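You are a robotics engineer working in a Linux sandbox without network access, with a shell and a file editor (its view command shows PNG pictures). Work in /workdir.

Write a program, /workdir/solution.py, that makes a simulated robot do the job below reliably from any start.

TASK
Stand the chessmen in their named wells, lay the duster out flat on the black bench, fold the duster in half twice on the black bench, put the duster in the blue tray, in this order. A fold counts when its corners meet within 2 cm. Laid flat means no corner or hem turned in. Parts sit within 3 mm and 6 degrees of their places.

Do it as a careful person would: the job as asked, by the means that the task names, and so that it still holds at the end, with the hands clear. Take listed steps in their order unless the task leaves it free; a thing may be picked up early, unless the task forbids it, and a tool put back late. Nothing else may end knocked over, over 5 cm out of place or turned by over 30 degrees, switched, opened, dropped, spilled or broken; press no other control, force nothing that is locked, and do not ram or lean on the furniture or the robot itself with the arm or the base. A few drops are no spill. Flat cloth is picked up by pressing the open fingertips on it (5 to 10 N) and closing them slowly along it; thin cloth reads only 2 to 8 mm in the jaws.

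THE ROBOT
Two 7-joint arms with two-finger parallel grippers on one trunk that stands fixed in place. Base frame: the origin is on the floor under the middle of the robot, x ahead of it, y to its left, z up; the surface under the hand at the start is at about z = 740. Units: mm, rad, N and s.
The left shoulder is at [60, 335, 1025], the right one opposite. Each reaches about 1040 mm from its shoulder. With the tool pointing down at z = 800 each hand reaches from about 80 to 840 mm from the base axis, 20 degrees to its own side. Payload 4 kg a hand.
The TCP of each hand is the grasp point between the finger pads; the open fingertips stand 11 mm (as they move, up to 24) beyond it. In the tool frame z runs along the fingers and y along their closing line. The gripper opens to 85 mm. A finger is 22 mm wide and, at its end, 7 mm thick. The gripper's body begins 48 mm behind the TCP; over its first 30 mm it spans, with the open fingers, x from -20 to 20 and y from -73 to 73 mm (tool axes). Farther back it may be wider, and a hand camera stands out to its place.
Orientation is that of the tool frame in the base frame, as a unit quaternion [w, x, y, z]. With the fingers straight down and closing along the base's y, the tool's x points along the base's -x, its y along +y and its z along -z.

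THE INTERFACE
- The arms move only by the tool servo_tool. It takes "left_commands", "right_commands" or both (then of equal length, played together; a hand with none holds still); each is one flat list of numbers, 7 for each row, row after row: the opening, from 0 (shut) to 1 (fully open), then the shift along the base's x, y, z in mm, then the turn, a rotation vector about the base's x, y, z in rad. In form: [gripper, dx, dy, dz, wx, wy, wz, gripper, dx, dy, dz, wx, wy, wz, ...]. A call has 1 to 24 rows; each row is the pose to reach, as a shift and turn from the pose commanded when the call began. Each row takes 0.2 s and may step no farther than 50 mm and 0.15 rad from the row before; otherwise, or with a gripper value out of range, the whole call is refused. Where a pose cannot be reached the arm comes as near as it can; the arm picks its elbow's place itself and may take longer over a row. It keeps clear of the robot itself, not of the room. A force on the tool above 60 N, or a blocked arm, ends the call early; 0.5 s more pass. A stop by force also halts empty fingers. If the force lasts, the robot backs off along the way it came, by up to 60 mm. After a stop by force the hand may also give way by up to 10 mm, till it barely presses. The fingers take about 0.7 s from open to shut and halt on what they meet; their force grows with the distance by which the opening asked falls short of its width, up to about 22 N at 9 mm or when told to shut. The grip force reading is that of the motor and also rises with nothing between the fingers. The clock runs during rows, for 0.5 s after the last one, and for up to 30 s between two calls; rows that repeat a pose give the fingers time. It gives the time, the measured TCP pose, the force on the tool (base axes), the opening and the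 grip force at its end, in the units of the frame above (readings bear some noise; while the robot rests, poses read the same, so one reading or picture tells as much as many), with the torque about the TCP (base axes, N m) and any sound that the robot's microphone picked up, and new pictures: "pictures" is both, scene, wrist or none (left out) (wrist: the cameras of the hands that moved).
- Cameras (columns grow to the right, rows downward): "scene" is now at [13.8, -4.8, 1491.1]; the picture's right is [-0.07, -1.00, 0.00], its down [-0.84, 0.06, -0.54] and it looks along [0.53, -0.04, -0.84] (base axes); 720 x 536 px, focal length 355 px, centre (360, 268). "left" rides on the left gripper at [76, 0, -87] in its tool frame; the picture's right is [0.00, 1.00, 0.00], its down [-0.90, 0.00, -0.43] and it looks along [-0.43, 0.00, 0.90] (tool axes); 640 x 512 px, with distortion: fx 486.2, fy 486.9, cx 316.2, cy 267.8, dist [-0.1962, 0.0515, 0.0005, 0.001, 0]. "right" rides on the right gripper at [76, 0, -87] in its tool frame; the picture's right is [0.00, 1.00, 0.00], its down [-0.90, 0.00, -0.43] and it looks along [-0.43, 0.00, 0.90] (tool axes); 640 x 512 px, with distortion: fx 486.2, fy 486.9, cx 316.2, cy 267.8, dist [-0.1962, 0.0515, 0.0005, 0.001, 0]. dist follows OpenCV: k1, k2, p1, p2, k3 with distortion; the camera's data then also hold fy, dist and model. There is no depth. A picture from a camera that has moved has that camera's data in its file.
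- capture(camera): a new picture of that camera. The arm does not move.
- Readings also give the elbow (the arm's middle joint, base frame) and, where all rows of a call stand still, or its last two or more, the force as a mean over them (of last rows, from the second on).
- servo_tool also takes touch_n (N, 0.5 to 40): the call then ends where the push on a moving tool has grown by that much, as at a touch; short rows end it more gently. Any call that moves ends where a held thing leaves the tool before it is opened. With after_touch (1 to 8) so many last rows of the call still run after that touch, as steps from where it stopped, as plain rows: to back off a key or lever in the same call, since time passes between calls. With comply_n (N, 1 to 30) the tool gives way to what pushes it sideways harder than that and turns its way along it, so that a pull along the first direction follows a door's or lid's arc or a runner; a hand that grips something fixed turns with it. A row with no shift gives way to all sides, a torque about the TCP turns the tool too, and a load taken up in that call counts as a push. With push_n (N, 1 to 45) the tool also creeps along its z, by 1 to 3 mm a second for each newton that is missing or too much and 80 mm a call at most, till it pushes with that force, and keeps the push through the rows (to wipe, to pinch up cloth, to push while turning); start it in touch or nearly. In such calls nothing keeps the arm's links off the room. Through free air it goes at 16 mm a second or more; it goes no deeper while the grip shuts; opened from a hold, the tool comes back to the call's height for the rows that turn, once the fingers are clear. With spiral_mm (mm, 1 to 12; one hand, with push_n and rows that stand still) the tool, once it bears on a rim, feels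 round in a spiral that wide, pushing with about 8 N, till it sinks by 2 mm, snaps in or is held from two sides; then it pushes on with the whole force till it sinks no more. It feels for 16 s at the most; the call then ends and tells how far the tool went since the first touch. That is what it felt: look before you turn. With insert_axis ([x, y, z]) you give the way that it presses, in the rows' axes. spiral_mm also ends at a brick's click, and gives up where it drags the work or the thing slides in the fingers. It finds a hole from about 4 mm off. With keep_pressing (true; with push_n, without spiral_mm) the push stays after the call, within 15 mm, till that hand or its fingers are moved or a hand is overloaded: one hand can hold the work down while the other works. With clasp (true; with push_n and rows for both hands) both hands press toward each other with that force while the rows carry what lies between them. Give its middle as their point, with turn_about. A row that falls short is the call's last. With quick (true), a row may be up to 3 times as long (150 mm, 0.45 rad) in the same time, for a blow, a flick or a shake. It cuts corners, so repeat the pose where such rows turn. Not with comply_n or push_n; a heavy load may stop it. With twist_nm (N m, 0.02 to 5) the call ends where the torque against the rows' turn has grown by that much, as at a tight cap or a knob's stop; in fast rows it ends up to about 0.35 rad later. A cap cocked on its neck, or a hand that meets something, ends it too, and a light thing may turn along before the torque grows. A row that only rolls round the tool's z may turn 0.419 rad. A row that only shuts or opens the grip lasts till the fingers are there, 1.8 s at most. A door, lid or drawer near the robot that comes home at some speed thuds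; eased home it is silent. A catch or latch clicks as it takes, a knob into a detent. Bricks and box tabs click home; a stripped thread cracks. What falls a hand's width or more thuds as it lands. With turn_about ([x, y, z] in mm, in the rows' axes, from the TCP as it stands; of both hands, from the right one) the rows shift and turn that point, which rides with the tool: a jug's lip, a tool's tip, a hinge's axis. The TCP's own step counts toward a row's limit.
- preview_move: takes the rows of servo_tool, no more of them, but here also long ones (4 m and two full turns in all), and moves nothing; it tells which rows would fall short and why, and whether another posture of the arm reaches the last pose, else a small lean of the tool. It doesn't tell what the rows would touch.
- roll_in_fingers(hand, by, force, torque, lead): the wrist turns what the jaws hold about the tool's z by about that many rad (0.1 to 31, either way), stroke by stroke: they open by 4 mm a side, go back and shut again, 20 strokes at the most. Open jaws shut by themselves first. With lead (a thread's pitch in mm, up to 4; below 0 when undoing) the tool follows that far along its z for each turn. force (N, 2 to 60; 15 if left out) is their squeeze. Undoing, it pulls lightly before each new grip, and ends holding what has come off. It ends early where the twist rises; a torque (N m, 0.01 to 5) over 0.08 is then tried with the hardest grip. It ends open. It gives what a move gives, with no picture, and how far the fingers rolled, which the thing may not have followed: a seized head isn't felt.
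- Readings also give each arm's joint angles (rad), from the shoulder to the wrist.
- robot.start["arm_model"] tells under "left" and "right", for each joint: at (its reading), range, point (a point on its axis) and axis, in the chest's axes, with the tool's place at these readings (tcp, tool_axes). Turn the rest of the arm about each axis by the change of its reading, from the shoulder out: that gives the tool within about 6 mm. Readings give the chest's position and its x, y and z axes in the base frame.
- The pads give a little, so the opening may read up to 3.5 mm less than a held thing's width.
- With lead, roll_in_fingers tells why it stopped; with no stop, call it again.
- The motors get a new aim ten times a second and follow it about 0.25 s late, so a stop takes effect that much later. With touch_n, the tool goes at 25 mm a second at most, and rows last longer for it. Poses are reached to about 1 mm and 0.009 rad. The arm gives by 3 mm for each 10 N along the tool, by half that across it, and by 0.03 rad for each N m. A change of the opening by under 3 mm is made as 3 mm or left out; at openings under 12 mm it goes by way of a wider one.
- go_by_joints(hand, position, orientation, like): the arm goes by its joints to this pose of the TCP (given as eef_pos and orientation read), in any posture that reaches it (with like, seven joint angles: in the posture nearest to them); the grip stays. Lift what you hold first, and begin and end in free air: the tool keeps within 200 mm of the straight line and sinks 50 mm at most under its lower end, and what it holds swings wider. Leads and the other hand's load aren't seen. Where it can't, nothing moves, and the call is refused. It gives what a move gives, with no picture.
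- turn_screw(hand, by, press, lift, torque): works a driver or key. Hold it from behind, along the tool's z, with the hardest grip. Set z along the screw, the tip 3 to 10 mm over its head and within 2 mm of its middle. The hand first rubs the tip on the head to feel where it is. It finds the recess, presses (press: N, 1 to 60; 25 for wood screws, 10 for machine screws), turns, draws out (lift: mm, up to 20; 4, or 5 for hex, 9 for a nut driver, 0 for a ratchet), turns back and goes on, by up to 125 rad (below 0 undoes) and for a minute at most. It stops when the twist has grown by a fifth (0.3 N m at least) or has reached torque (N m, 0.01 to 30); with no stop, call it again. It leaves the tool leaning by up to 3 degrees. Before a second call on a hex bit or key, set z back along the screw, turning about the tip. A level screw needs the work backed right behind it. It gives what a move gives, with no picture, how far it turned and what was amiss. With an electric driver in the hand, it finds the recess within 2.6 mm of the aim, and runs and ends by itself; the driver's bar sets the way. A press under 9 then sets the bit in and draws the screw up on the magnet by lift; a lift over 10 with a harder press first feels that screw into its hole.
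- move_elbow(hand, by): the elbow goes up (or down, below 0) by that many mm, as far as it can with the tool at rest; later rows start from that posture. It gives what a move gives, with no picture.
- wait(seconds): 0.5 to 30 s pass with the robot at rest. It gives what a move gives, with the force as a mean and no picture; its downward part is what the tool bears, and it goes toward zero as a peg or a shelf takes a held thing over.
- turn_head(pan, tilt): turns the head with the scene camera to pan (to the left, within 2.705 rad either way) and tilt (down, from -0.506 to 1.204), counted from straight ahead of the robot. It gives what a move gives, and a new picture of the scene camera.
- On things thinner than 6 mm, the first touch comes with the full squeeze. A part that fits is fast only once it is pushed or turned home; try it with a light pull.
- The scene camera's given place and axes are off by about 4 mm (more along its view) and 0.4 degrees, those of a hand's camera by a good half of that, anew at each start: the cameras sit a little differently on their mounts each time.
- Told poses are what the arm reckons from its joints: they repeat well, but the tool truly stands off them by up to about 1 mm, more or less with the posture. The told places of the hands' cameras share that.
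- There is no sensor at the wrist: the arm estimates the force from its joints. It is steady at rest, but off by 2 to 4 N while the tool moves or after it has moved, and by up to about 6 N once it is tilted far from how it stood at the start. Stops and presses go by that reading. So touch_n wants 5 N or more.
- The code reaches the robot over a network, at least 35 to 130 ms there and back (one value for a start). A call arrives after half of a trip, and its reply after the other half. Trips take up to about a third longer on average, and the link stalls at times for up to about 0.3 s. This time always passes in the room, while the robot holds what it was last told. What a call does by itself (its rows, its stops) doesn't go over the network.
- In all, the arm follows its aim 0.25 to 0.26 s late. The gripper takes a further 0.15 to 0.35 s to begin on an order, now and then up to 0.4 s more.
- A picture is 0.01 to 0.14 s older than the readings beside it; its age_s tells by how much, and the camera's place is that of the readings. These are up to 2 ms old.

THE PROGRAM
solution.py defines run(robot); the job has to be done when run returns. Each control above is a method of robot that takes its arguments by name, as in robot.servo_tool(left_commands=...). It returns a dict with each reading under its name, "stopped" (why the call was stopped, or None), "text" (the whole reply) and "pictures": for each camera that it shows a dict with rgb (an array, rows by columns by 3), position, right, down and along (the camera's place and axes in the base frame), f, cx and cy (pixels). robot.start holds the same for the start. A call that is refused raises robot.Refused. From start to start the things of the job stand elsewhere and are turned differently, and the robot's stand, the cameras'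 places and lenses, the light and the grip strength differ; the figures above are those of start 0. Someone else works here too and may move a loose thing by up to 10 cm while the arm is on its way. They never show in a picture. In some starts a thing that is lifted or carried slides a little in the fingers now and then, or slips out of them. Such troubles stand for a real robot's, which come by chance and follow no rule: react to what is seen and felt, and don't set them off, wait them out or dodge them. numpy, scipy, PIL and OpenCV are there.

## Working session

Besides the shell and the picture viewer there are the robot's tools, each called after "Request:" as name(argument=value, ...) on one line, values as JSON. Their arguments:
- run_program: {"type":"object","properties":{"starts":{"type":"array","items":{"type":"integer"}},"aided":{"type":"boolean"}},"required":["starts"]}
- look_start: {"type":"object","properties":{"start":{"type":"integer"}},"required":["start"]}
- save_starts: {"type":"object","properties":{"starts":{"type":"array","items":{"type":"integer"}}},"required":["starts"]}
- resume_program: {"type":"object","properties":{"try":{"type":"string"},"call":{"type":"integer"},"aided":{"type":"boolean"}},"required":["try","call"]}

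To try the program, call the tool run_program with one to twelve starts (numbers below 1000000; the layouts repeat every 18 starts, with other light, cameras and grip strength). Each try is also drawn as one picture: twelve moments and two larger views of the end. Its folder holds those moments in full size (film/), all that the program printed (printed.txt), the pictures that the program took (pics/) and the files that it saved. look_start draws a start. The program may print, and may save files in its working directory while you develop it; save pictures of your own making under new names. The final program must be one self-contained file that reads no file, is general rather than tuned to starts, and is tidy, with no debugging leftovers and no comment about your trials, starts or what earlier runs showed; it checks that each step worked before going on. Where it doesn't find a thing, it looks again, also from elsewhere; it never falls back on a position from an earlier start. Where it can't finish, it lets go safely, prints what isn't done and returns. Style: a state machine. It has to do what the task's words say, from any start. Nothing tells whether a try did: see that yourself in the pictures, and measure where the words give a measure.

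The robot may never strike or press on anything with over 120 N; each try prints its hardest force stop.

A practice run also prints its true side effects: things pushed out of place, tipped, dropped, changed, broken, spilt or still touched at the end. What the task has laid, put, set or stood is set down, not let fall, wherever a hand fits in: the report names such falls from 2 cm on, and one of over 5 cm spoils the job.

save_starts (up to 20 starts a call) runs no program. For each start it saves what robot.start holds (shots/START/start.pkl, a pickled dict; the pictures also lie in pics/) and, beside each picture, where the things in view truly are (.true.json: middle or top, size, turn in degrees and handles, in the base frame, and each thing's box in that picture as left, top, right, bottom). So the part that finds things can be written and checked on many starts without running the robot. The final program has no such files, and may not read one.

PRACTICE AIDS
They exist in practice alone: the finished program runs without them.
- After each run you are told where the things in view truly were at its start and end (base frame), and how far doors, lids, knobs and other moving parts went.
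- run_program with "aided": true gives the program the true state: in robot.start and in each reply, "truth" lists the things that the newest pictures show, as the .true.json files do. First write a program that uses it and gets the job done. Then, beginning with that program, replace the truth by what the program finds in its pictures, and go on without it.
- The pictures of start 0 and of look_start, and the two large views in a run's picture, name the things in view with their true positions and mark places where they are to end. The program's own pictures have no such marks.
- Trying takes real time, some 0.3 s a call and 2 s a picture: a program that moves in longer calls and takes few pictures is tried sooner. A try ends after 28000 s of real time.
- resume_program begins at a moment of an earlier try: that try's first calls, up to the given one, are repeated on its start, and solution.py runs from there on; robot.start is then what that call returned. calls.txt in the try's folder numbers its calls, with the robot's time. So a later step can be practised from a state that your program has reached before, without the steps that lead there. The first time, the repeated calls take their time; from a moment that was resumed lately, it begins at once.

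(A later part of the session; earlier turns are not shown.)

Request:
run_program(starts=[0,2,4,6,9,10,14,15,20,24,27,32], aided=true)

```text
start 0: the program crashed; ended at 10 s after 4 calls; force stops 0; side effects: none; picture: runs/035_start0/film.png
truly, at the start (base frame, mm): cream show stand middle [578.0, 133.0, 752.0], turned -101.0 degrees; red bishop middle [254.0, 95.0, 771.0], turned 151.0 degrees; red queen middle [478.0, 412.0, 779.0], turned -168.0 degrees; red king middle [399.0, 151.0, 786.0], turned -99.0 degrees; red bishop middle [278.0, 225.0, 771.0], turned 125.0 degrees; red rook middle [261.0, 289.0, 766.0], turned 33.0 degrees; red knight middle [399.0, 244.0, 769.0], turned 15.0 degrees; red knight middle [331.0, 353.0, 769.0], turned 3.0 degrees; red rook middle [292.0, 162.0, 766.0], turned -24.0 degrees; duster middle [494.0, -67.0, 764.0], its own corners [[536.0, -87.0, 740.0], [518.0, -163.0, 741.0], [410.0, -84.0, 743.0], [529.0, 5.0, 741.0]], 20% lying open; black bench top [610.0, -70.0, 740.0], turned -90.0 degrees; tray top [440.0, -430.0, 744.0], turned -90.0 degrees
truly, at the end (base frame, mm): cream show stand middle [578.0, 133.0, 752.0], turned -101.0 degrees; red bishop middle [254.0, 95.0, 771.0], turned 151.0 degrees; red queen middle [478.0, 412.0, 779.0], turned -168.0 degrees; red king middle [399.0, 151.0, 786.0], turned -99.0 degrees; red bishop middle [278.0, 225.0, 771.0], turned 125.0 degrees; red rook middle [261.0, 289.0, 766.0], turned 33.0 degrees; red knight middle [399.0, 244.0, 769.0], turned 15.0 degrees; red knight middle [331.0, 353.0, 769.0], turned 3.0 degrees; red rook middle [292.0, 162.0, 766.0], turned -24.0 degrees; duster middle [494.0, -67.0, 764.0], its own corners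 [[536.0, -87.0, 740.0], [518.0, -163.0, 741.0], [410.0, -84.0, 743.0], [529.0, 5.0, 741.0]], 20% lying open; black bench top [610.0, -70.0, 740.0], turned -90.0 degrees; tray top [440.0, -430.0, 744.0], turned -90.0 degrees; blue tray middle [440.0, -430.0, 751.0], turned -90.0 degrees
solution.py:696: RuntimeWarning: invalid value encountered in divide
  template = (inside / inside.sum() - ring / ring.sum()).astype(np.float32)
Traceback (most recent call last):
  File "solution.py", line 2189, in run
    job.survey(); job.calibrate(); job.park(L); job.find_tray(); job.park(R); job.choose_lane()
                  ~~~~~~~~~~~~~^^
  File "solution.py", line 1283, in calibrate
    raise Setback('the stand could not be measured')
<run_path>.Setback: the stand could not be measured

start 2: the program crashed; ended at 14 s after 5 calls; force stops 0; side effects: none; picture: runs/035_start2/film.png
truly, at the start (base frame, mm): cream show stand middle [536.0, 348.0, 752.0], turned -153.0 degrees; red bishop middle [384.0, 375.0, 771.0], turned -88.0 degrees; red queen middle [285.0, 439.0, 779.0], turned -148.0 degrees; red king middle [308.0, 561.0, 786.0], turned -20.0 degrees; red bishop middle [270.0, 332.0, 771.0], turned 26.0 degrees; red rook middle [381.0, 543.0, 766.0], turned 86.0 degrees; red knight middle [494.0, 529.0, 769.0], turned -169.0 degrees; red knight middle [326.0, 343.0, 769.0], turned 58.0 degrees; red rook middle [386.0, 286.0, 766.0], turned -3.0 degrees; duster middle [566.0, 137.0, 760.0], its own corners [[603.0, 106.0, 741.0], [564.0, 43.0, 741.0], [525.0, 126.0, 773.0], [602.0, 208.0, 741.0]], 22% lying open; tray top [440.0, -280.0, 744.0], turned -90.0 degrees; leaflet middle [841.0, 344.0, 873.0], turned -87.0 degrees; blue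 tray middle [440.0, -280.0, 751.0], turned -90.0 degrees
truly, at the end (base frame, mm): cream show stand middle [536.0, 348.0, 752.0], turned -153.0 degrees; red bishop middle [384.0, 375.0, 771.0], turned -88.0 degrees; red queen middle [285.0, 439.0, 779.0], turned -148.0 degrees; red king middle [308.0, 561.0, 786.0], turned -20.0 degrees; red bishop middle [270.0, 332.0, 771.0], turned 26.0 degrees; red rook middle [381.0, 543.0, 766.0], turned 86.0 degrees; red knight middle [494.0, 529.0, 769.0], turned -169.0 degrees; red knight middle [326.0, 343.0, 769.0], turned 58.0 degrees; red rook middle [386.0, 286.0, 766.0], turned -3.0 degrees; duster middle [566.0, 137.0, 760.0], its own corners [[603.0, 106.0, 741.0], [564.0, 43.0, 741.0], [525.0, 126.0, 773.0], [602.0, 208.0, 741.0]], 22% lying open; tray top [440.0, -280.0, 744.0], turned -90.0 degrees; blue tray middle [440.0, -280.0, 751.0], turned -90.0 degrees
solution.py:696: RuntimeWarning: invalid value encountered in divide
  template = (inside / inside.sum() - ring / ring.sum()).astype(np.float32)
Traceback (most recent call last):
  File "solution.py", line 2189, in run
    job.survey(); job.calibrate(); job.park(L); job.find_tray(); job.park(R); job.choose_lane()
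                  ~~~~~~~~~~~~~^^
  File "solution.py", line 1283, in calibrate
    raise Setback('the stand could not be measured')
<run_path>.Setback: the stand could not be measured

start 4: the program ran to its end; ended at 707 s after 370 calls; force stops 0; side effects: none; picture: runs/035_start4/film.png
truly, at the start (base frame, mm): cream show stand middle [535.0, 202.0, 752.0], turned -177.0 degrees; red bishop middle [250.0, 284.0, 771.0], turned 117.0 degrees; red queen middle [307.0, 286.0, 779.0], turned 48.0 degrees; red king middle [329.0, 574.0, 786.0], turned 127.0 degrees; red bishop middle [506.0, 364.0, 771.0], turned -146.0 degrees; red rook middle [487.0, 435.0, 766.0], turned -99.0 degrees; red knight middle [276.0, 189.0, 769.0], turned 129.0 degrees; red knight middle [354.0, 371.0, 769.0], turned 151.0 degrees; red rook middle [406.0, 438.0, 766.0], turned -169.0 degrees; duster middle [468.0, 36.0, 764.0], its own corners [[527.0, 19.0, 741.0], [520.0, -66.0, 741.0], [404.0, 53.0, 775.0], [442.0, 134.0, 773.0]], 20% lying open; black bench top [610.0, 30.0, 740.0], turned -90.0 degrees; tray top [440.0, -330.0, 744.0], turned -90.0 degrees; blue tray middle [440.0, -330.0, 751.0], turned -90.0 degrees
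truly, at the end (base frame, mm): cream show stand middle [537.0, 208.0, 752.0], turned -174.0 degrees; red bishop middle [250.0, 284.0, 771.0], turned 117.0 degrees; red queen middle [307.0, 286.0, 779.0], turned 48.0 degrees; red king middle [329.0, 574.0, 786.0], turned 127.0 degrees; red bishop middle [506.0, 364.0, 771.0], turned -146.0 degrees; red rook middle [487.0, 435.0, 766.0], turned -99.0 degrees; red knight middle [276.0, 189.0, 769.0], turned 129.0 degrees; red knight middle [354.0, 371.0, 769.0], turned 151.0 degrees; red rook middle [406.0, 438.0, 766.0], turned -169.0 degrees; duster middle [423.0, -308.0, 757.0], its own corners [[348.0, -297.0, 748.0], [385.0, -291.0, 745.0], [442.0, -376.0, 745.0], [363.0, -374.0, 745.0]], 21% lying open; black bench top [610.0, 30.0, 740.0], turned -90.0 degrees; tray top [431.0, -342.0, 744.0], turned -91.0 degrees; blue tray middle [431.0, -342.0, 751.0], turned -91.0 degrees; leaflet middle [833.0, 266.0, 873.0], turned -104.0 degrees
solution.py:696: RuntimeWarning: invalid value encountered in divide
  template = (inside / inside.sum() - ring / ring.sum()).astype(np.float32)
0.20 [c-0] 0.34 [cc-276] 0.43 [CH+182] 0.63 [CH+171] 0.75 [CH+158] 0.93 [HC-230] 0.93 [CC+262] 0.91 [CC-263] 1.00 1061
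fold 1 ([2, 5, 294, 295, 296, 297], 0.52, 746.0) [146. 294. 148. 297.]
fold 2 ([14, 16, 34, 44, 45, 53], 0.27, 769.0) [163. 144. 135. 153.]
tray 2 o [4.4, 11.6, 4.4, 11.6] ([38, 79, 79, 86, 102, 123], 0.21, 788.0) [-23.  21.]

start 6: the program crashed; ended at 14 s after 5 calls; force stops 0; side effects: none; picture: runs/035_start6/film.png
truly, at the start (base frame, mm): cream show stand middle [560.0, 172.0, 752.0], turned 115.0 degrees; red bishop middle [257.0, 188.0, 771.0], turned 44.0 degrees; red queen middle [363.0, 167.0, 779.0], turned 93.0 degrees; red king middle [336.0, 313.0, 786.0], turned 35.0 degrees; red bishop middle [569.0, 348.0, 771.0], turned 135.0 degrees; red rook middle [309.0, 187.0, 766.0], turned -81.0 degrees; red knight middle [268.0, 401.0, 769.0], turned -132.0 degrees; red knight middle [338.0, 413.0, 769.0], turned 145.0 degrees; red rook middle [329.0, 238.0, 766.0], turned 69.0 degrees; duster middle [456.0, -26.0, 761.0], its own corners [[508.0, -32.0, 745.0], [493.0, -114.0, 747.0], [409.0, -62.0, 741.0], [438.0, 87.0, 741.0]], 22% lying open; black bench top [610.0, -70.0, 740.0], turned -90.0 degrees; tray top [440.0, -430.0, 744.0], turned -90.0 degrees; leaflet middle [862.0, 139.0, 873.0], turned -95.0 degrees
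truly, at the end (base frame, mm): cream show stand middle [560.0, 172.0, 752.0], turned 115.0 degrees; red bishop middle [257.0, 188.0, 771.0], turned 44.0 degrees; red queen middle [363.0, 167.0, 779.0], turned 93.0 degrees; red king middle [336.0, 313.0, 786.0], turned 35.0 degrees; red bishop middle [569.0, 348.0, 771.0], turned 135.0 degrees; red rook middle [309.0, 187.0, 766.0], turned -81.0 degrees; red knight middle [268.0, 401.0, 769.0], turned -132.0 degrees; red knight middle [338.0, 413.0, 769.0], turned 145.0 degrees; red rook middle [329.0, 238.0, 766.0], turned 69.0 degrees; duster middle [456.0, -26.0, 761.0], its own corners [[508.0, -32.0, 745.0], [493.0, -114.0, 747.0], [409.0, -62.0, 741.0], [438.0, 87.0, 741.0]], 22% lying open; black bench top [610.0, -70.0, 740.0], turned -90.0 degrees; tray top [440.0, -430.0, 744.0], turned -90.0 degrees; blue tray middle [440.0, -430.0, 751.0], turned -90.0 degrees
solution.py:696: RuntimeWarning: invalid value encountered in divide
  template = (inside / inside.sum() - ring / ring.sum()).astype(np.float32)
Traceback (most recent call last):
  File "solution.py", line 2189, in run
    job.survey(); job.calibrate(); job.park(L); job.find_tray(); job.park(R); job.choose_lane()
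                  ~~~~~~~~~~~~~^^
  File "solution.py", line 1283, in calibrate
    raise Setback('the stand could not be measured')
<run_path>.Setback: the stand could not be measured

start 9: the program crashed; ended at 12 s after 4 calls; force stops 0; side effects: none; picture: runs/035_start9/film.png
truly, at the start (base frame, mm): cream show stand middle [606.0, 384.0, 752.0], turned 102.0 degrees; red bishop middle [561.0, 210.0, 771.0], turned 140.0 degrees; red queen middle [504.0, 190.0, 779.0], turned -166.0 degrees; red king middle [443.0, 491.0, 786.0], turned -154.0 degrees; red bishop middle [480.0, 419.0, 771.0], turned -158.0 degrees; red rook middle [338.0, 318.0, 766.0], turned 92.0 degrees; red knight middle [382.0, 205.0, 769.0], turned 85.0 degrees; red knight middle [294.0, 192.0, 769.0], turned 20.0 degrees; red rook middle [323.0, 542.0, 766.0], turned 6.0 degrees; duster middle [589.0, 49.0, 760.0], its own corners [[657.0, 11.0, 741.0], [589.0, -54.0, 741.0], [529.0, 66.0, 741.0], [620.0, 142.0, 741.0]], 22% lying open; black bench top [660.0, 30.0, 740.0], turned -90.0 degrees; tray top [490.0, -330.0, 744.0], turned -90.0 degrees; blue tray middle [490.0, -330.0, 751.0], turned -90.0 degrees; leaflet middle [886.0, 236.0, 873.0], turned -82.0 degrees
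truly, at the end (base frame, mm): cream show stand middle [606.0, 384.0, 752.0], turned 102.0 degrees; red bishop middle [561.0, 210.0, 771.0], turned 140.0 degrees; red queen middle [504.0, 190.0, 779.0], turned -166.0 degrees; red king middle [443.0, 491.0, 786.0], turned -154.0 degrees; red bishop middle [480.0, 419.0, 771.0], turned -158.0 degrees; red rook middle [338.0, 318.0, 766.0], turned 92.0 degrees; red knight middle [382.0, 205.0, 769.0], turned 85.0 degrees; red knight middle [294.0, 192.0, 769.0], turned 20.0 degrees; red rook middle [323.0, 542.0, 766.0], turned 6.0 degrees; duster middle [589.0, 49.0, 760.0], its own corners [[657.0, 11.0, 741.0], [589.0, -54.0, 741.0], [529.0, 66.0, 741.0], [620.0, 142.0, 741.0]], 22% lying open; black bench top [660.0, 30.0, 740.0], turned -90.0 degrees; tray top [490.0, -330.0, 744.0], turned -90.0 degrees; blue tray middle [490.0, -330.0, 751.0], turned -90.0 degrees
solution.py:696: RuntimeWarning: invalid value encountered in divide
  template = (inside / inside.sum() - ring / ring.sum()).astype(np.float32)
Traceback (most recent call last):
  File "solution.py", line 2189, in run
    job.survey(); job.calibrate(); job.park(L); job.find_tray(); job.park(R); job.choose_lane()
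    ~~~~~~~~~~^^
  File "solution.py", line 1239, in survey
    raise Setback('the stand is not to be seen')
<run_path>.Setback: the stand is not to be seen

start 10: the program ran to its end; ended at 617 s after 320 calls; force stops 0; side effects: none; picture: runs/035_start10/film.png
truly, at the start (base frame, mm): cream show stand middle [645.0, 318.0, 752.0], turned 180.0 degrees; red bishop middle [412.0, 392.0, 771.0], turned 2.0 degrees; red queen middle [506.0, 383.0, 779.0], turned 70.0 degrees; red king middle [460.0, 197.0, 786.0], turned 65.0 degrees; red bishop middle [368.0, 519.0, 771.0], turned 100.0 degrees; red rook middle [705.0, 491.0, 766.0], turned 147.0 degrees; red knight middle [600.0, 443.0, 769.0], turned -2.0 degrees; red knight middle [356.0, 406.0, 769.0], turned 142.0 degrees; red rook middle [438.0, 316.0, 766.0], turned -98.0 degrees; duster middle [616.0, 141.0, 761.0], its own corners [[672.0, 88.0, 743.0], [597.0, 54.0, 741.0], [575.0, 158.0, 761.0], [673.0, 214.0, 741.0]], 20% lying open; black bench top [710.0, 30.0, 740.0], turned -90.0 degrees; tray top [540.0, -330.0, 744.0], turned -90.0 degrees; blue tray middle [540.0, -330.0, 751.0], turned -90.0 degrees
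truly, at the end (base frame, mm): cream show stand middle [645.0, 318.0, 752.0], turned 180.0 degrees; red bishop middle [412.0, 392.0, 771.0], turned 2.0 degrees; red queen middle [506.0, 383.0, 779.0], turned 70.0 degrees; red king middle [460.0, 197.0, 786.0], turned 65.0 degrees; red bishop middle [368.0, 519.0, 771.0], turned 100.0 degrees; red rook middle [705.0, 491.0, 766.0], turned 147.0 degrees; red knight middle [600.0, 443.0, 769.0], turned -2.0 degrees; red knight middle [356.0, 406.0, 769.0], turned 142.0 degrees; red rook middle [438.0, 316.0, 766.0], turned -98.0 degrees; duster middle [494.0, 2.0, 742.0], its own corners [[351.0, 147.0, 743.0], [620.0, 127.0, 741.0], [644.0, -144.0, 743.0], [350.0, -149.0, 741.0]], 99% lying open; black bench top [710.0, 30.0, 740.0], turned -90.0 degrees; tray top [540.0, -330.0, 744.0], turned -90.0 degrees; blue tray middle [540.0, -330.0, 751.0], turned -90.0 degrees; leaflet middle [932.0, 282.0, 873.0], turned -107.0 degrees
solution.py:696: RuntimeWarning: invalid value encountered in divide
  template = (inside / inside.sum() - ring / ring.sum()).astype(np.float32)
0.20 [cc-206] 0.29 [cc-200] 0.34 [CH+207] 0.45 [ERRcc-] 0.18 [c-0] 0.36 [cc-207] 0.30 [CC+193] 0.52 [CH-227] 0.98 [CC+265] 0.99 1311
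ERR the left hand did not arrive: out of reach

start 14: the program crashed; ended at 14 s after 5 calls; force stops 0; side effects: none; picture: runs/035_start14/film.png
truly, at the start (base frame, mm): cream show stand middle [528.0, 270.0, 752.0], turned -31.0 degrees; red bishop middle [300.0, 388.0, 771.0], turned 55.0 degrees; red queen middle [305.0, 319.0, 779.0], turned -173.0 degrees; red king middle [559.0, 412.0, 786.0], turned -13.0 degrees; red bishop middle [287.0, 447.0, 771.0], turned 32.0 degrees; red rook middle [441.0, 477.0, 766.0], turned -168.0 degrees; red knight middle [285.0, 503.0, 769.0], turned 13.0 degrees; red knight middle [344.0, 243.0, 769.0], turned -154.0 degrees; red rook middle [248.0, 255.0, 766.0], turned 75.0 degrees; duster middle [458.0, 90.0, 760.0], its own corners [[526.0, 83.0, 742.0], [517.0, -7.0, 741.0], [399.0, 114.0, 742.0], [497.0, 204.0, 741.0]], 27% lying open; black bench top [610.0, 30.0, 740.0], turned -90.0 degrees; tray top [440.0, -330.0, 744.0], turned -90.0 degrees; blue tray middle [440.0, -330.0, 751.0], turned -90.0 degrees; leaflet middle [811.0, 221.0, 873.0], turned -94.0 degrees
truly, at the end (base frame, mm): cream show stand middle [528.0, 270.0, 752.0], turned -31.0 degrees; red bishop middle [300.0, 388.0, 771.0], turned 55.0 degrees; red queen middle [305.0, 319.0, 779.0], turned -173.0 degrees; red king middle [559.0, 412.0, 786.0], turned -13.0 degrees; red bishop middle [287.0, 447.0, 771.0], turned 32.0 degrees; red rook middle [441.0, 477.0, 766.0], turned -168.0 degrees; red knight middle [285.0, 503.0, 769.0], turned 13.0 degrees; red knight middle [344.0, 243.0, 769.0], turned -154.0 degrees; red rook middle [248.0, 255.0, 766.0], turned 75.0 degrees; duster middle [458.0,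 90.0, 760.0], its own corners [[526.0, 83.0, 742.0], [517.0, -7.0, 741.0], [399.0, 114.0, 742.0], [497.0, 204.0, 741.0]], 27% lying open; black bench top [610.0, 30.0, 740.0], turned -90.0 degrees; tray top [440.0, -330.0, 744.0], turned -90.0 degrees; blue tray middle [440.0, -330.0, 751.0], turned -90.0 degrees
solution.py:696: RuntimeWarning: invalid value encountered in divide
  template = (inside / inside.sum() - ring / ring.sum()).astype(np.float32)
Traceback (most recent call last):
  File "solution.py", line 2189, in run
    job.survey(); job.calibrate(); job.park(L); job.find_tray(); job.park(R); job.choose_lane()
                  ~~~~~~~~~~~~~^^
  File "solution.py", line 1283, in calibrate
    raise Setback('the stand could not be measured')
<run_path>.Setback: the stand could not be measured

start 15: the program crashed; ended at 13 s after 4 calls; force stops 0; side effects: none; picture: runs/035_start15/film.png
truly, at the start (base frame, mm): cream show stand middle [574.0, 271.0, 752.0], turned -87.0 degrees; red bishop middle [369.0, 524.0, 771.0], turned -88.0 degrees; red queen middle [305.0, 349.0, 779.0], turned 147.0 degrees; red king middle [453.0, 462.0, 786.0], turned 39.0 degrees; red bishop middle [309.0, 194.0, 771.0], turned -119.0 degrees; red rook middle [440.0, 306.0, 766.0], turned -166.0 degrees; red knight middle [438.0, 382.0, 769.0], turned -5.0 degrees; red knight middle [446.0, 206.0, 769.0], turned -101.0 degrees; red rook middle [348.0, 268.0, 766.0], turned 54.0 degrees; duster middle [510.0, 66.0, 760.0], its own corners [[582.0, 54.0, 746.0], [533.0, -3.0, 741.0], [444.0, 96.0, 762.0], [503.0, 189.0, 751.0]], 22% lying open; black bench top [660.0, 30.0, 740.0], turned -90.0 degrees; tray top [490.0, -330.0, 744.0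], turned -90.0 degrees; blue tray middle [490.0, -330.0, 751.0], turned -90.0 degrees
truly, at the end (base frame, mm): cream show stand middle [574.0, 271.0, 752.0], turned -87.0 degrees; red bishop middle [369.0, 524.0, 771.0], turned -88.0 degrees; red queen middle [305.0, 349.0, 779.0], turned 147.0 degrees; red king middle [453.0, 462.0, 786.0], turned 39.0 degrees; red bishop middle [309.0, 194.0, 771.0], turned -119.0 degrees; red rook middle [440.0, 306.0, 766.0], turned -166.0 degrees; red knight middle [438.0, 382.0, 769.0], turned -5.0 degrees; red knight middle [446.0, 206.0, 769.0], turned -101.0 degrees; red rook middle [348.0, 268.0, 766.0], turned 54.0 degrees; duster middle [510.0, 66.0, 760.0], its own corners [[582.0, 54.0, 746.0], [533.0, -3.0, 741.0], [444.0, 96.0, 762.0], [503.0, 189.0, 751.0]], 22% lying open; black bench top [660.0, 30.0, 740.0], turned -90.0 degrees; tray top [490.0, -330.0, 744.0], turned -90.0 degrees; blue tray middle [490.0, -330.0, 751.0], turned -90.0 degrees
solution.py:696: RuntimeWarning: invalid value encountered in divide
  template = (inside / inside.sum() - ring / ring.sum()).astype(np.float32)
Traceback (most recent call last):
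  File "solution.py", line 2189, in run
    job.survey(); job.calibrate(); job.park(L); job.find_tray(); job.park(R); job.choose_lane()
    ~~~~~~~~~~^^
  File "solution.py", line 1239, in survey
    raise Setback('the stand is not to be seen')
<run_path>.Setback: the stand is not to be seen

start 20: the program crashed; ended at 13 s after 5 calls; force stops 0; side effects: none; picture: runs/035_start20/film.png
truly, at the start (base frame, mm): cream show stand middle [536.0, 348.0, 752.0], turned -153.0 degrees; red bishop middle [384.0, 375.0, 771.0], turned -88.0 degrees; red queen middle [285.0, 439.0, 779.0], turned -148.0 degrees; red king middle [308.0, 561.0, 786.0], turned -20.0 degrees; red bishop middle [270.0, 332.0, 771.0], turned 26.0 degrees; red rook middle [381.0, 543.0, 766.0], turned 86.0 degrees; red knight middle [494.0, 529.0, 769.0], turned -169.0 degrees; red knight middle [326.0, 343.0, 769.0], turned 58.0 degrees; red rook middle [386.0, 286.0, 766.0], turned -3.0 degrees; duster middle [566.0, 137.0, 760.0], its own corners [[603.0, 106.0, 741.0], [564.0, 43.0, 741.0], [525.0, 126.0, 773.0], [602.0, 208.0, 741.0]], 22% lying open; tray top [440.0, -280.0, 744.0], turned -90.0 degrees; blue tray middle [440.0, -280.0, 751.0], turned -90.0 degrees; leaflet middle [841.0, 344.0, 873.0], turned -87.0 degrees
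truly, at the end (base frame, mm): cream show stand middle [536.0, 348.0, 752.0], turned -153.0 degrees; red bishop middle [384.0, 375.0, 771.0], turned -88.0 degrees; red queen middle [285.0, 439.0, 779.0], turned -148.0 degrees; red king middle [308.0, 561.0, 786.0], turned -20.0 degrees; red bishop middle [270.0, 332.0, 771.0], turned 26.0 degrees; red rook middle [381.0, 543.0, 766.0], turned 86.0 degrees; red knight middle [494.0, 529.0, 769.0], turned -169.0 degrees; red knight middle [326.0, 343.0, 769.0], turned 58.0 degrees; red rook middle [386.0, 286.0, 766.0], turned -3.0 degrees; duster middle [566.0, 137.0, 760.0], its own corners [[603.0, 106.0, 741.0], [564.0, 43.0, 741.0], [525.0, 126.0, 773.0], [602.0, 208.0, 741.0]], 22% lying open; tray top [440.0, -280.0, 744.0], turned -90.0 degrees; blue tray middle [440.0, -280.0, 751.0], turned -90.0 degrees
solution.py:696: RuntimeWarning: invalid value encountered in divide
  template = (inside / inside.sum() - ring / ring.sum()).astype(np.float32)
Traceback (most recent call last):
  File "solution.py", line 2189, in run
    job.survey(); job.calibrate(); job.park(L); job.find_tray(); job.park(R); job.choose_lane()
                  ~~~~~~~~~~~~~^^
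  File "solution.py", line 1283, in calibrate
    raise Setback('the stand could not be measured')
<run_path>.Setback: the stand could not be measured

start 24: the program crashed; ended at 9 s after 4 calls; force stops 0; side effects: none; picture: runs/035_start24/film.png
truly, at the start (base frame, mm): cream show stand middle [560.0, 172.0, 752.0], turned 115.0 degrees; red bishop middle [257.0, 188.0, 771.0], turned 44.0 degrees; red queen middle [363.0, 167.0, 779.0], turned 93.0 degrees; red king middle [336.0, 313.0, 786.0], turned 35.0 degrees; red bishop middle [569.0, 348.0, 771.0], turned 135.0 degrees; red rook middle [309.0, 187.0, 766.0], turned -81.0 degrees; red knight middle [268.0, 401.0, 769.0], turned -132.0 degrees; red knight middle [338.0, 413.0, 769.0], turned 145.0 degrees; red rook middle [329.0, 238.0, 766.0], turned 69.0 degrees; duster middle [456.0, -26.0, 761.0], its own corners [[508.0, -32.0, 745.0], [493.0, -114.0, 747.0], [409.0, -62.0, 741.0], [438.0, 87.0, 741.0]], 22% lying open; black bench top [610.0, -70.0, 740.0], turned -90.0 degrees; tray top [440.0, -430.0, 744.0], turned -90.0 degrees; blue tray middle [440.0, -430.0, 751.0], turned -90.0 degrees
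truly, at the end (base frame, mm): cream show stand middle [560.0, 172.0, 752.0], turned 115.0 degrees; red bishop middle [257.0, 188.0, 771.0], turned 44.0 degrees; red queen middle [363.0, 167.0, 779.0], turned 93.0 degrees; red king middle [336.0, 313.0, 786.0], turned 35.0 degrees; red bishop middle [569.0, 348.0, 771.0], turned 135.0 degrees; red rook middle [309.0, 187.0, 766.0], turned -81.0 degrees; red knight middle [268.0, 401.0, 769.0], turned -132.0 degrees; red knight middle [338.0, 413.0, 769.0], turned 145.0 degrees; red rook middle [329.0, 238.0, 766.0], turned 69.0 degrees; duster middle [456.0, -26.0, 761.0], its own corners [[508.0, -32.0, 745.0], [493.0, -114.0, 747.0], [409.0, -62.0, 741.0], [438.0, 87.0, 741.0]], 22% lying open; black bench top [610.0, -70.0, 740.0], turned -90.0 degrees; tray top [440.0, -430.0, 744.0], turned -90.0 degrees; blue tray middle [440.0, -430.0, 751.0], turned -90.0 degrees
solution.py:696: RuntimeWarning: invalid value encountered in divide
  template = (inside / inside.sum() - ring / ring.sum()).astype(np.float32)
Traceback (most recent call last):
  File "solution.py", line 2189, in run
    job.survey(); job.calibrate(); job.park(L); job.find_tray(); job.park(R); job.choose_lane()
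                  ~~~~~~~~~~~~~^^
  File "solution.py", line 1283, in calibrate
    raise Setback('the stand could not be measured')
<run_path>.Setback: the stand could not be measured

start 27: the program crashed; ended at 13 s after 4 calls; force stops 0; side effects: none; picture: runs/035_start27/film.png
truly, at the start (base frame, mm): cream show stand middle [606.0, 384.0, 752.0], turned 102.0 degrees; red bishop middle [561.0, 210.0, 771.0], turned 140.0 degrees; red queen middle [504.0, 190.0, 779.0], turned -166.0 degrees; red king middle [443.0, 491.0, 786.0], turned -154.0 degrees; red bishop middle [480.0, 419.0, 771.0], turned -158.0 degrees; red rook middle [338.0, 318.0, 766.0], turned 92.0 degrees; red knight middle [382.0, 205.0, 769.0], turned 85.0 degrees; red knight middle [294.0, 192.0, 769.0], turned 20.0 degrees; red rook middle [323.0, 542.0, 766.0], turned 6.0 degrees; duster middle [589.0, 49.0, 760.0], its own corners [[657.0, 11.0, 741.0], [589.0, -54.0, 741.0], [529.0, 66.0, 741.0], [620.0, 142.0, 741.0]], 22% lying open; black bench top [660.0, 30.0, 740.0], turned -90.0 degrees; tray top [490.0, -330.0, 744.0], turned -90.0 degrees
truly, at the end (base frame, mm): cream show stand middle [606.0, 384.0, 752.0], turned 102.0 degrees; red bishop middle [561.0, 210.0, 771.0], turned 140.0 degrees; red queen middle [504.0, 190.0, 779.0], turned -166.0 degrees; red king middle [443.0, 491.0, 786.0], turned -154.0 degrees; red bishop middle [480.0, 419.0, 771.0], turned -158.0 degrees; red rook middle [338.0, 318.0, 766.0], turned 92.0 degrees; red knight middle [382.0, 205.0, 769.0], turned 85.0 degrees; red knight middle [294.0, 192.0, 769.0], turned 20.0 degrees; red rook middle [323.0, 542.0, 766.0], turned 6.0 degrees; duster middle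 [589.0, 49.0, 760.0], its own corners [[657.0, 11.0, 741.0], [589.0, -54.0, 741.0], [529.0, 66.0, 741.0], [620.0, 142.0, 741.0]], 22% lying open; black bench top [660.0, 30.0, 740.0], turned -90.0 degrees; tray top [490.0, -330.0, 744.0], turned -90.0 degrees; blue tray middle [490.0, -330.0, 751.0], turned -90.0 degrees
solution.py:696: RuntimeWarning: invalid value encountered in divide
  template = (inside / inside.sum() - ring / ring.sum()).astype(np.float32)
Traceback (most recent call last):
  File "solution.py", line 2189, in run
    job.survey(); job.calibrate(); job.park(L); job.find_tray(); job.park(R); job.choose_lane()
    ~~~~~~~~~~^^
  File "solution.py", line 1239, in survey
    raise Setback('the stand is not to be seen')
<run_path>.Setback: the stand is not to be seen

start 32: the program crashed; ended at 14 s after 5 calls; force stops 0; side effects: none; picture: runs/035_start32/film.png
truly, at the start (base frame, mm): cream show stand middle [528.0, 270.0, 752.0], turned -31.0 degrees; red bishop middle [300.0, 388.0, 771.0], turned 55.0 degrees; red queen middle [305.0, 319.0, 779.0], turned -173.0 degrees; red king middle [559.0, 412.0, 786.0], turned -13.0 degrees; red bishop middle [287.0, 447.0, 771.0], turned 32.0 degrees; red rook middle [441.0, 477.0, 766.0], turned -168.0 degrees; red knight middle [285.0, 503.0, 769.0], turned 13.0 degrees; red knight middle [344.0, 243.0, 769.0], turned -154.0 degrees; red rook middle [248.0, 255.0, 766.0], turned 75.0 degrees; duster middle [458.0, 90.0, 760.0], its own corners [[526.0, 83.0, 742.0], [517.0, -7.0, 741.0], [399.0, 114.0, 742.0], [497.0, 204.0, 741.0]], 27% lying open; black bench top [610.0, 30.0, 740.0], turned -90.0 degrees; tray top [440.0, -330.0, 744.0], turned -90.0 degrees
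truly, at the end (base frame, mm): cream show stand middle [528.0, 270.0, 752.0], turned -31.0 degrees; red bishop middle [300.0, 388.0, 771.0], turned 55.0 degrees; red queen middle [305.0, 319.0, 779.0], turned -173.0 degrees; red king middle [559.0, 412.0, 786.0], turned -13.0 degrees; red bishop middle [287.0, 447.0, 771.0], turned 32.0 degrees; red rook middle [441.0, 477.0, 766.0], turned -168.0 degrees; red knight middle [285.0, 503.0, 769.0], turned 13.0 degrees; red knight middle [344.0, 243.0, 769.0], turned -154.0 degrees; red rook middle [248.0, 255.0, 766.0], turned 75.0 degrees; duster middle [458.0, 90.0, 760.0], its own corners [[526.0, 83.0, 742.0], [517.0, -7.0, 741.0], [399.0, 114.0, 742.0], [497.0, 204.0, 741.0]], 27% lying open; black bench top [610.0, 30.0, 740.0], turned -90.0 degrees; tray top [440.0, -330.0, 744.0], turned -90.0 degrees; blue tray middle [440.0, -330.0, 751.0], turned -90.0 degrees
solution.py:696: RuntimeWarning: invalid value encountered in divide
  template = (inside / inside.sum() - ring / ring.sum()).astype(np.float32)
Traceback (most recent call last):
  File "solution.py", line 2189, in run
    job.survey(); job.calibrate(); job.park(L); job.find_tray(); job.park(R); job.choose_lane()
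                  ~~~~~~~~~~~~~^^
  File "solution.py", line 1283, in calibrate
    raise Setback('the stand could not be measured')
<run_path>.Setback: the stand could not be measured
```

```bash
cd /workdir; grep -n "distance(" src/*.py | grep -v "def distance\|signed_dist\|distance(mask\|distanceTr"; tail -12 runs/035_start10/log.txt; grep -n "short\|ERR\|uneven\|fix" runs/035_start10/log.txt runs/035_start4/log.txt | cut -c1-260; python3 -c "
import cv2,numpy as np
a=cv2.imread('runs/035_start4/shots.png'); b=cv2.imread('runs/035_start4/scenes.png'); print(a.shape,b.shape)
a=cv2.resize(a,None,fx=.8,fy=.8); b=cv2.copyMakeBorder(b,0,0,0,a.shape[1]-b.shape[1],0); cv2.imwrite('pics/m.png',np.vstack([a,b]))"
```

```text
src/f_stand.py:91:        gap = Stand(0, 0, yaw).distance(grid)
src/m_clothjob.py:138:            gaps = [self.tray.distance(lying).min() * 1.5, self.stand.distance(lying).min(),
src/m_clothjob.py:139:                    self.stand.distance(swept).min() + 15, (lying[:, 0].min() - front) * 1.5]
src/m_clothjob.py:457:        gaps = [self.tray.distance(points).min(), self.stand.distance(points).min(), points[:, 0].min() - self.front]
   tip [615.5, 147.5] 10.57 [0.76, 0.0, 0.93, 4.48, 4.31] 
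scan by right 0.54
scan 14 area 1.01 floor -1.33 true 0.99 [[351.0, 147.0, 743.0], [620.0, 127.0, 741.0], [644.0, -144.0, 743.0], [350.0, -149.0, 741.0]] t 602.5 rt 1310.71
   tip [643.8, -141.6] 0.4 [-0.06, 0.0, 0.23, 0.91, 0.95] true
   tip [350.4, -146.6] 0.74 [-0.03, 0.0, 0.25, 0.72, 3.18] true
   tip [351.5, 147.7] 2.47 [0.02, 0.0, 0.26, 3.44, 6.22] true
   tip [637.7, 124.9] 8.94 [0.73, 0.0, 0.97, 1.93, 2.72] 
   tip [616.5, 147.4] 10.83 [0.75, 0.0, 1.0, 4.3, 5.6] 
CALL 318
uneven [0.7, 1.23, 1.9, 0.35, 0.64]
 fix hang 1.62 0.36 [522.0, -55.5] -90 0.3 0
short left [373.7, 31.5, 880.6] [368.1, 3.5, 871.4] [-0.2, 1.1, -0.5] [0.3, 0.6, -0.7, 1.8, 0.5, 0.9, -1.2] None
runs/035_start10/log.txt:22:uneven [18.83, 3.79, 2.65, 2.13, 5.83]
runs/035_start10/log.txt:44:uneven [16.66, 3.22, 4.52, 0.49, 2.73]
runs/035_start10/log.txt:65:uneven [15.44, 2.26, 2.86, 1.55, 2.93]
runs/035_start10/log.txt:87:uneven [12.21, 3.75, 2.9, 1.89, 2.46]
runs/035_start10/log.txt:91:short left [431.1, 45.7, 1144.5] [422.0, 57.0, 1144.0] [-0.2, -0.2, 5.0] [0.4, 0.4, -0.4, 1.1, 0.2, 1.7, -1.5] stopped in row 13 (right hand): the held thing left the tool; the commanded pose is now the measured one
runs/035_start10/log.txt:92:ERR the left hand did not arrive: stopped in row 13 (right hand): the held thing left the tool; the commanded pose is now the measured one
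runs/035_start10/log.txt:103:uneven [14.93, 1.42, 2.17, 0.44, 4.59]
runs/035_start10/log.txt:115:uneven [9.94, 5.17, 7.01, 2.13, 3.26]
runs/035_start10/log.txt:135:uneven [17.11, 3.78, 1.67, 2.95, 3.51]
runs/035_start10/log.txt:149:uneven [11.07, 3.31, 5.32, 1.16, 2.39]
runs/035_start10/log.txt:162:uneven [0.52, 1.25, 1.72, 0.23, 0.69]
runs/035_start10/log.txt:182:uneven [0.7, 1.23, 1.9, 0.35, 0.64]
runs/035_start10/log.txt:183: fix hang 1.62 0.36 [522.0, -55.5] -90 0.3 0
runs/035_start10/log.txt:184:short left [373.7, 31.5, 880.6] [368.1, 3.5, 871.4] [-0.2, 1.1, -0.5] [0.3, 0.6, -0.7, 1.8, 0.5, 0.9, -1.2] None
runs/035_start4/log.txt:22:uneven [18.72, 4.85, 7.17, 1.13, 6.11]
runs/035_start4/log.txt:34:uneven [13.61, 2.82, 2.13, 1.14, 4.03]
runs/035_start4/log.txt:49:uneven [9.72, 3.47, 4.0, 3.26, 3.01]
runs/035_start4/log.txt:69:uneven [4.99, 29.05, 29.35, 19.68, 2.87]
runs/035_start4/log.txt:92:uneven [5.84, 2.79, 4.1, 0.9, 2.18]
runs/035_start4/log.txt:114:uneven [2.07, 1.86, 2.7, 1.05, 1.55]
runs/035_start4/log.txt:127:uneven [0.86, 1.11, 1.65, 0.38, 0.55]
runs/035_start4/log.txt:140:uneven [3.51, 1.48, 2.07, 1.72, 1.44]
runs/035_start4/log.txt:152:uneven [0.22, 0.26, 0.4, 0.24, 0.43]
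runs/035_start4/log.txt:153: fix hang 1.19 0.65 [468.0, 3.5] 90 0.5 0
runs/035_start4/log.txt:163: fix hang 2.82 0.3 [505.5, -47.0] 0 0.3 -1
runs/035_start4/log.txt:174: fix hang 4.17 0.48 [434.4, -328.3] -7 0 0
(480, 2400, 3) (600, 1560, 3)
```

View /workdir/pics/m.png

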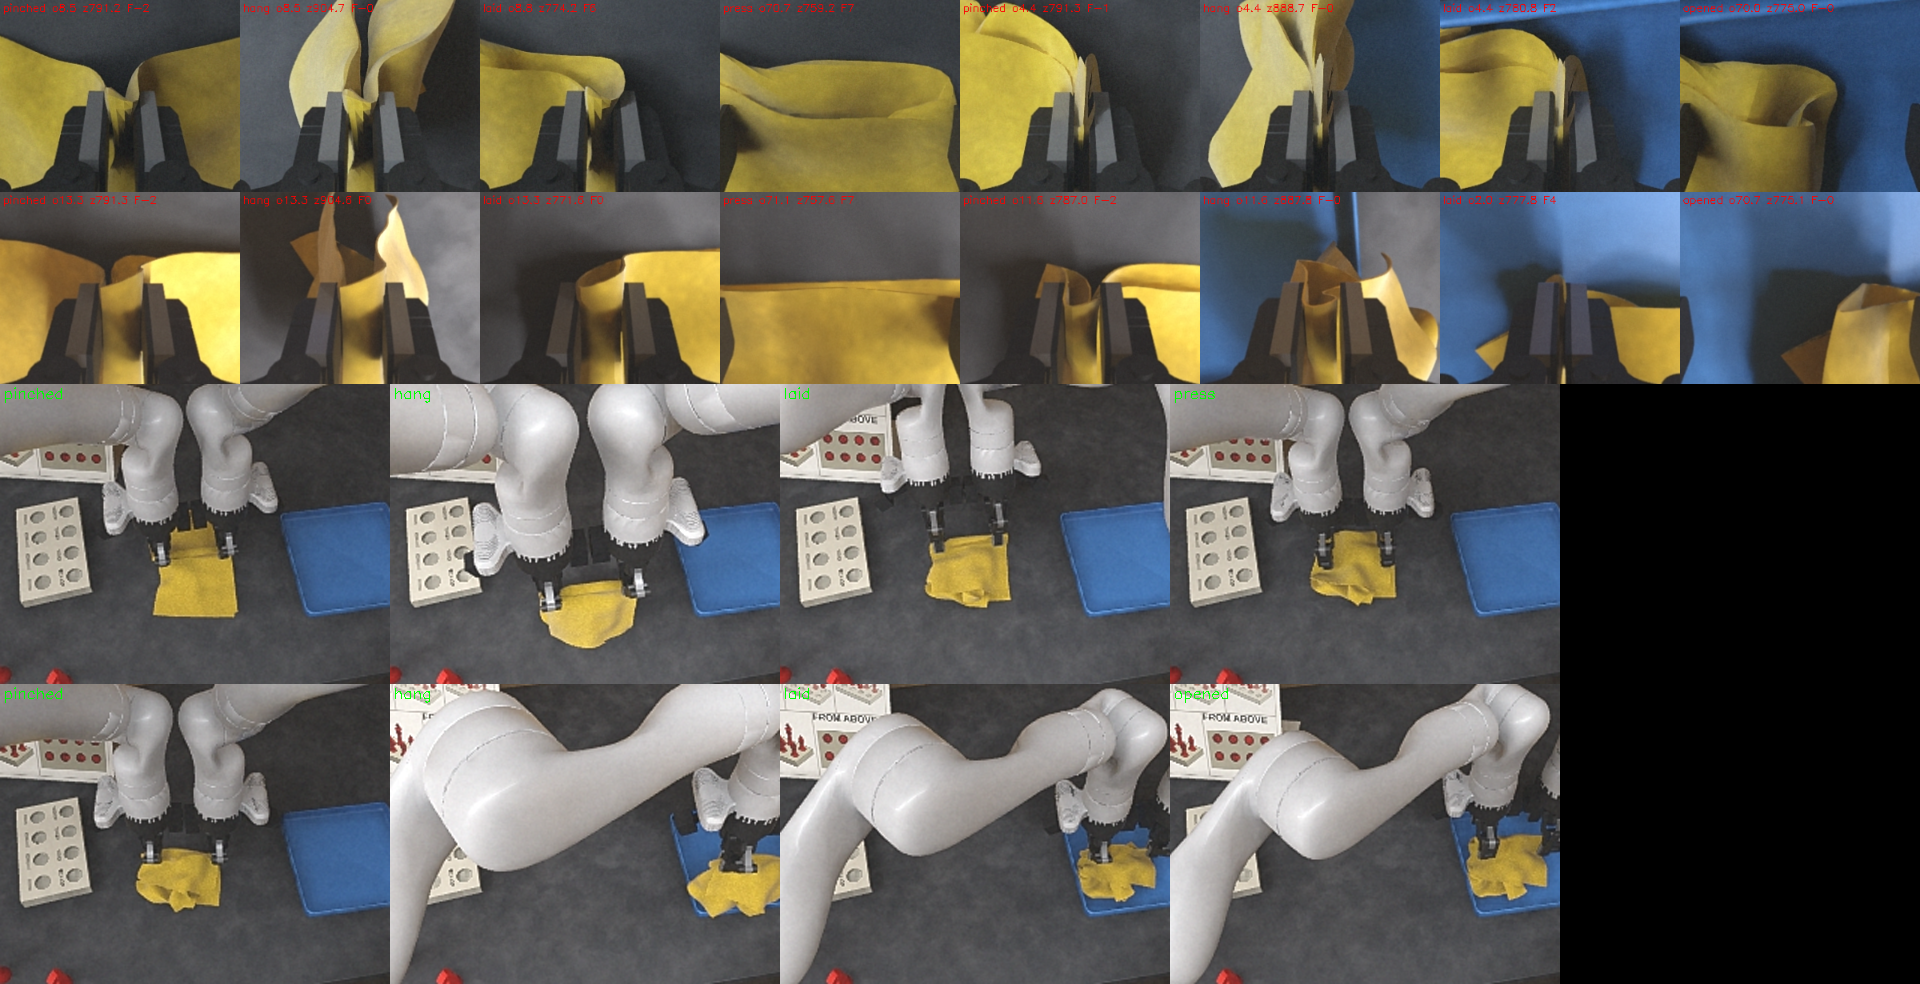

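```bash
cd /workdir && sed -i 's/gap = Stand(0, 0, yaw).distance(grid)/gap = np.maximum(Stand(0, 0, yaw).distance(grid), 0)/' src/f_stand.py && sed -n 85,98p src/f_stand.py; tail -6 runs/035_start10/trace.txt | cut -c1-230; sed -n 150,185p runs/035_start4/log.txt | grep -v tip; cp pics/m.png pics/m0.png; python3 -c "
import cv2,numpy as np,glob
f=sorted(glob.glob('runs/035_start4/scan*.png'))[-4:]+sorted(glob.glob('runs/035_start10/scan*.png'))[-1:]
cv2.imwrite('pics/m2.png',cv2.resize(np.hstack([cv2.imread(x) for x in f]),None,fx=.8,fy=.8))"
```

```text
    known = view.valid & ~hidden & ~grow(yellow_mask(view) | red_mask(view), 1)
    dark = np.percentile(pale[known], 35)
    picture = plan.of(view, np.where(known, np.clip(pale - dark - 0.35, -0.35, 0.6), 0), STAND_TOP)
    grid = Plan((-129, -129), (130, 130), 3.0).points
    best = (-np.inf, None)
    for yaw in np.radians(np.arange(0, 180, 4)):
        gap = np.maximum(Stand(0, 0, yaw).distance(grid), 0)
        inside, ring = gap == 0, (gap > 3) & (gap < 24)
        template = (inside / inside.sum() - ring / ring.sum()).astype(np.float32)
        _, score, _, corner = cv2.minMaxLoc(cv2.matchTemplate(picture, template, cv2.TM_CCORR))
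        if score > best[0]:
            best = (score, Stand(*(plan.places(corner) + 129), yaw))
    return best[1], best[0]

315 601.0 servo_t |l 449.9 379.6 1000.4 F 0.7 -2.0 -1.5 o 44.5 q 0.1 0.1 0.3 1.9 -0.0 0.9 0.1 |r 491.4 54.4 1076.3 F -1.6 -0.4 -0.6 o 85.1 q 1.2 0.7 0.9 0.9 -0.2 1.6 -0.8 
316 601.0 capture camera=right |l 449.9 379.6 1000.4 F 0.7 -2.0 -1.5 o 44.5 q 0.1 0.1 0.3 1.9 -0.0 0.9 0.1 |r 491.4 54.4 1076.3 F -1.6 -0.4 -0.6 o 85.1 q 1.2 0.7 0.9 0.9 -0.2 1.6 -0.8 
317 602.5 servo_t |l 450.2 379.7 1000.0 F 1.6 -1.3 -0.1 o 44.5 q 0.1 0.1 0.3 1.9 -0.0 0.9 0.1 |r 392.2 76.7 1068.1 F -1.4 1.3 -0.4 o 85.1 q 1.8 0.6 1.0 1.4 0.1 1.2 -1.0 
318 602.5 capture camera=right |l 450.2 379.7 1000.0 F 1.6 -1.3 -0.1 o 44.5 q 0.1 0.1 0.3 1.9 -0.0 0.9 0.1 |r 392.2 76.7 1068.1 F -1.4 1.3 -0.4 o 85.1 q 1.8 0.6 1.0 1.4 0.1 1.2 -1.0 
319 612.6 servo_t |l 450.2 379.7 1000.0 F -0.6 -1.1 0.5 o 44.5 q 0.1 0.1 0.3 1.9 -0.0 0.9 0.1 |r 620.9 3.0 871.9 F -1.3 0.7 -0.2 o 44.1 q 0.7 1.0 0.6 0.9 -0.5 1.4 -0.3 
320 617.2 servo_t |l 373.7 31.5 880.6 F 1.2 -1.0 -0.1 o 44.5 q 0.3 0.6 -0.7 1.8 0.5 0.9 -1.2 |r 620.9 2.6 871.5 F -0.5 1.2 -0.2 o 44.1 q 0.7 1.0 0.5 0.9 -0.5 1.4 -0.3 
CALL 286
uneven [0.22, 0.26, 0.4, 0.24, 0.43]
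 fix hang 1.19 0.65 [468.0, 3.5] 90 0.5 0
  pinched left [611.2, -41.9] 44 2.0
  pinched right [350.4, -41.1] 44 2.4
scan by right 0.53
scan 12 area 0.52 floor -0.56 true 0.52 [[321.0, -122.0, 741.0], [617.0, -125.0, 741.0], [618.0, -126.0, 742.0], [323.0, -127.0, 741.0]] t 619.5 rt 1132.46
CALL 306
 fix hang 2.82 0.3 [505.5, -47.0] 0 0.3 -1
  pinched left [467.6, 4.2] 70 8.5
  pinched right [468.8, -108.9] 70 13.3
scan by right 0.49
scan 13 area 0.26 floor 0.0 true 0.27 [[390.0, -48.0, 750.0], [399.0, -57.0, 741.0], [389.0, -100.0, 741.0], [400.0, -91.0, 742.0]] t 662.9 rt 1230.36
CALL 335
 fix hang 4.17 0.48 [434.4, -328.3] -7 0 0
scan by right 0.74
scan 14 area 0.19 floor 0.0 true 0.21 [[348.0, -297.0, 748.0], [385.0, -291.0, 745.0], [442.0, -376.0, 745.0], [363.0, -374.0, 745.0]] t 706.7 rt 1363.9
CALL 370
```

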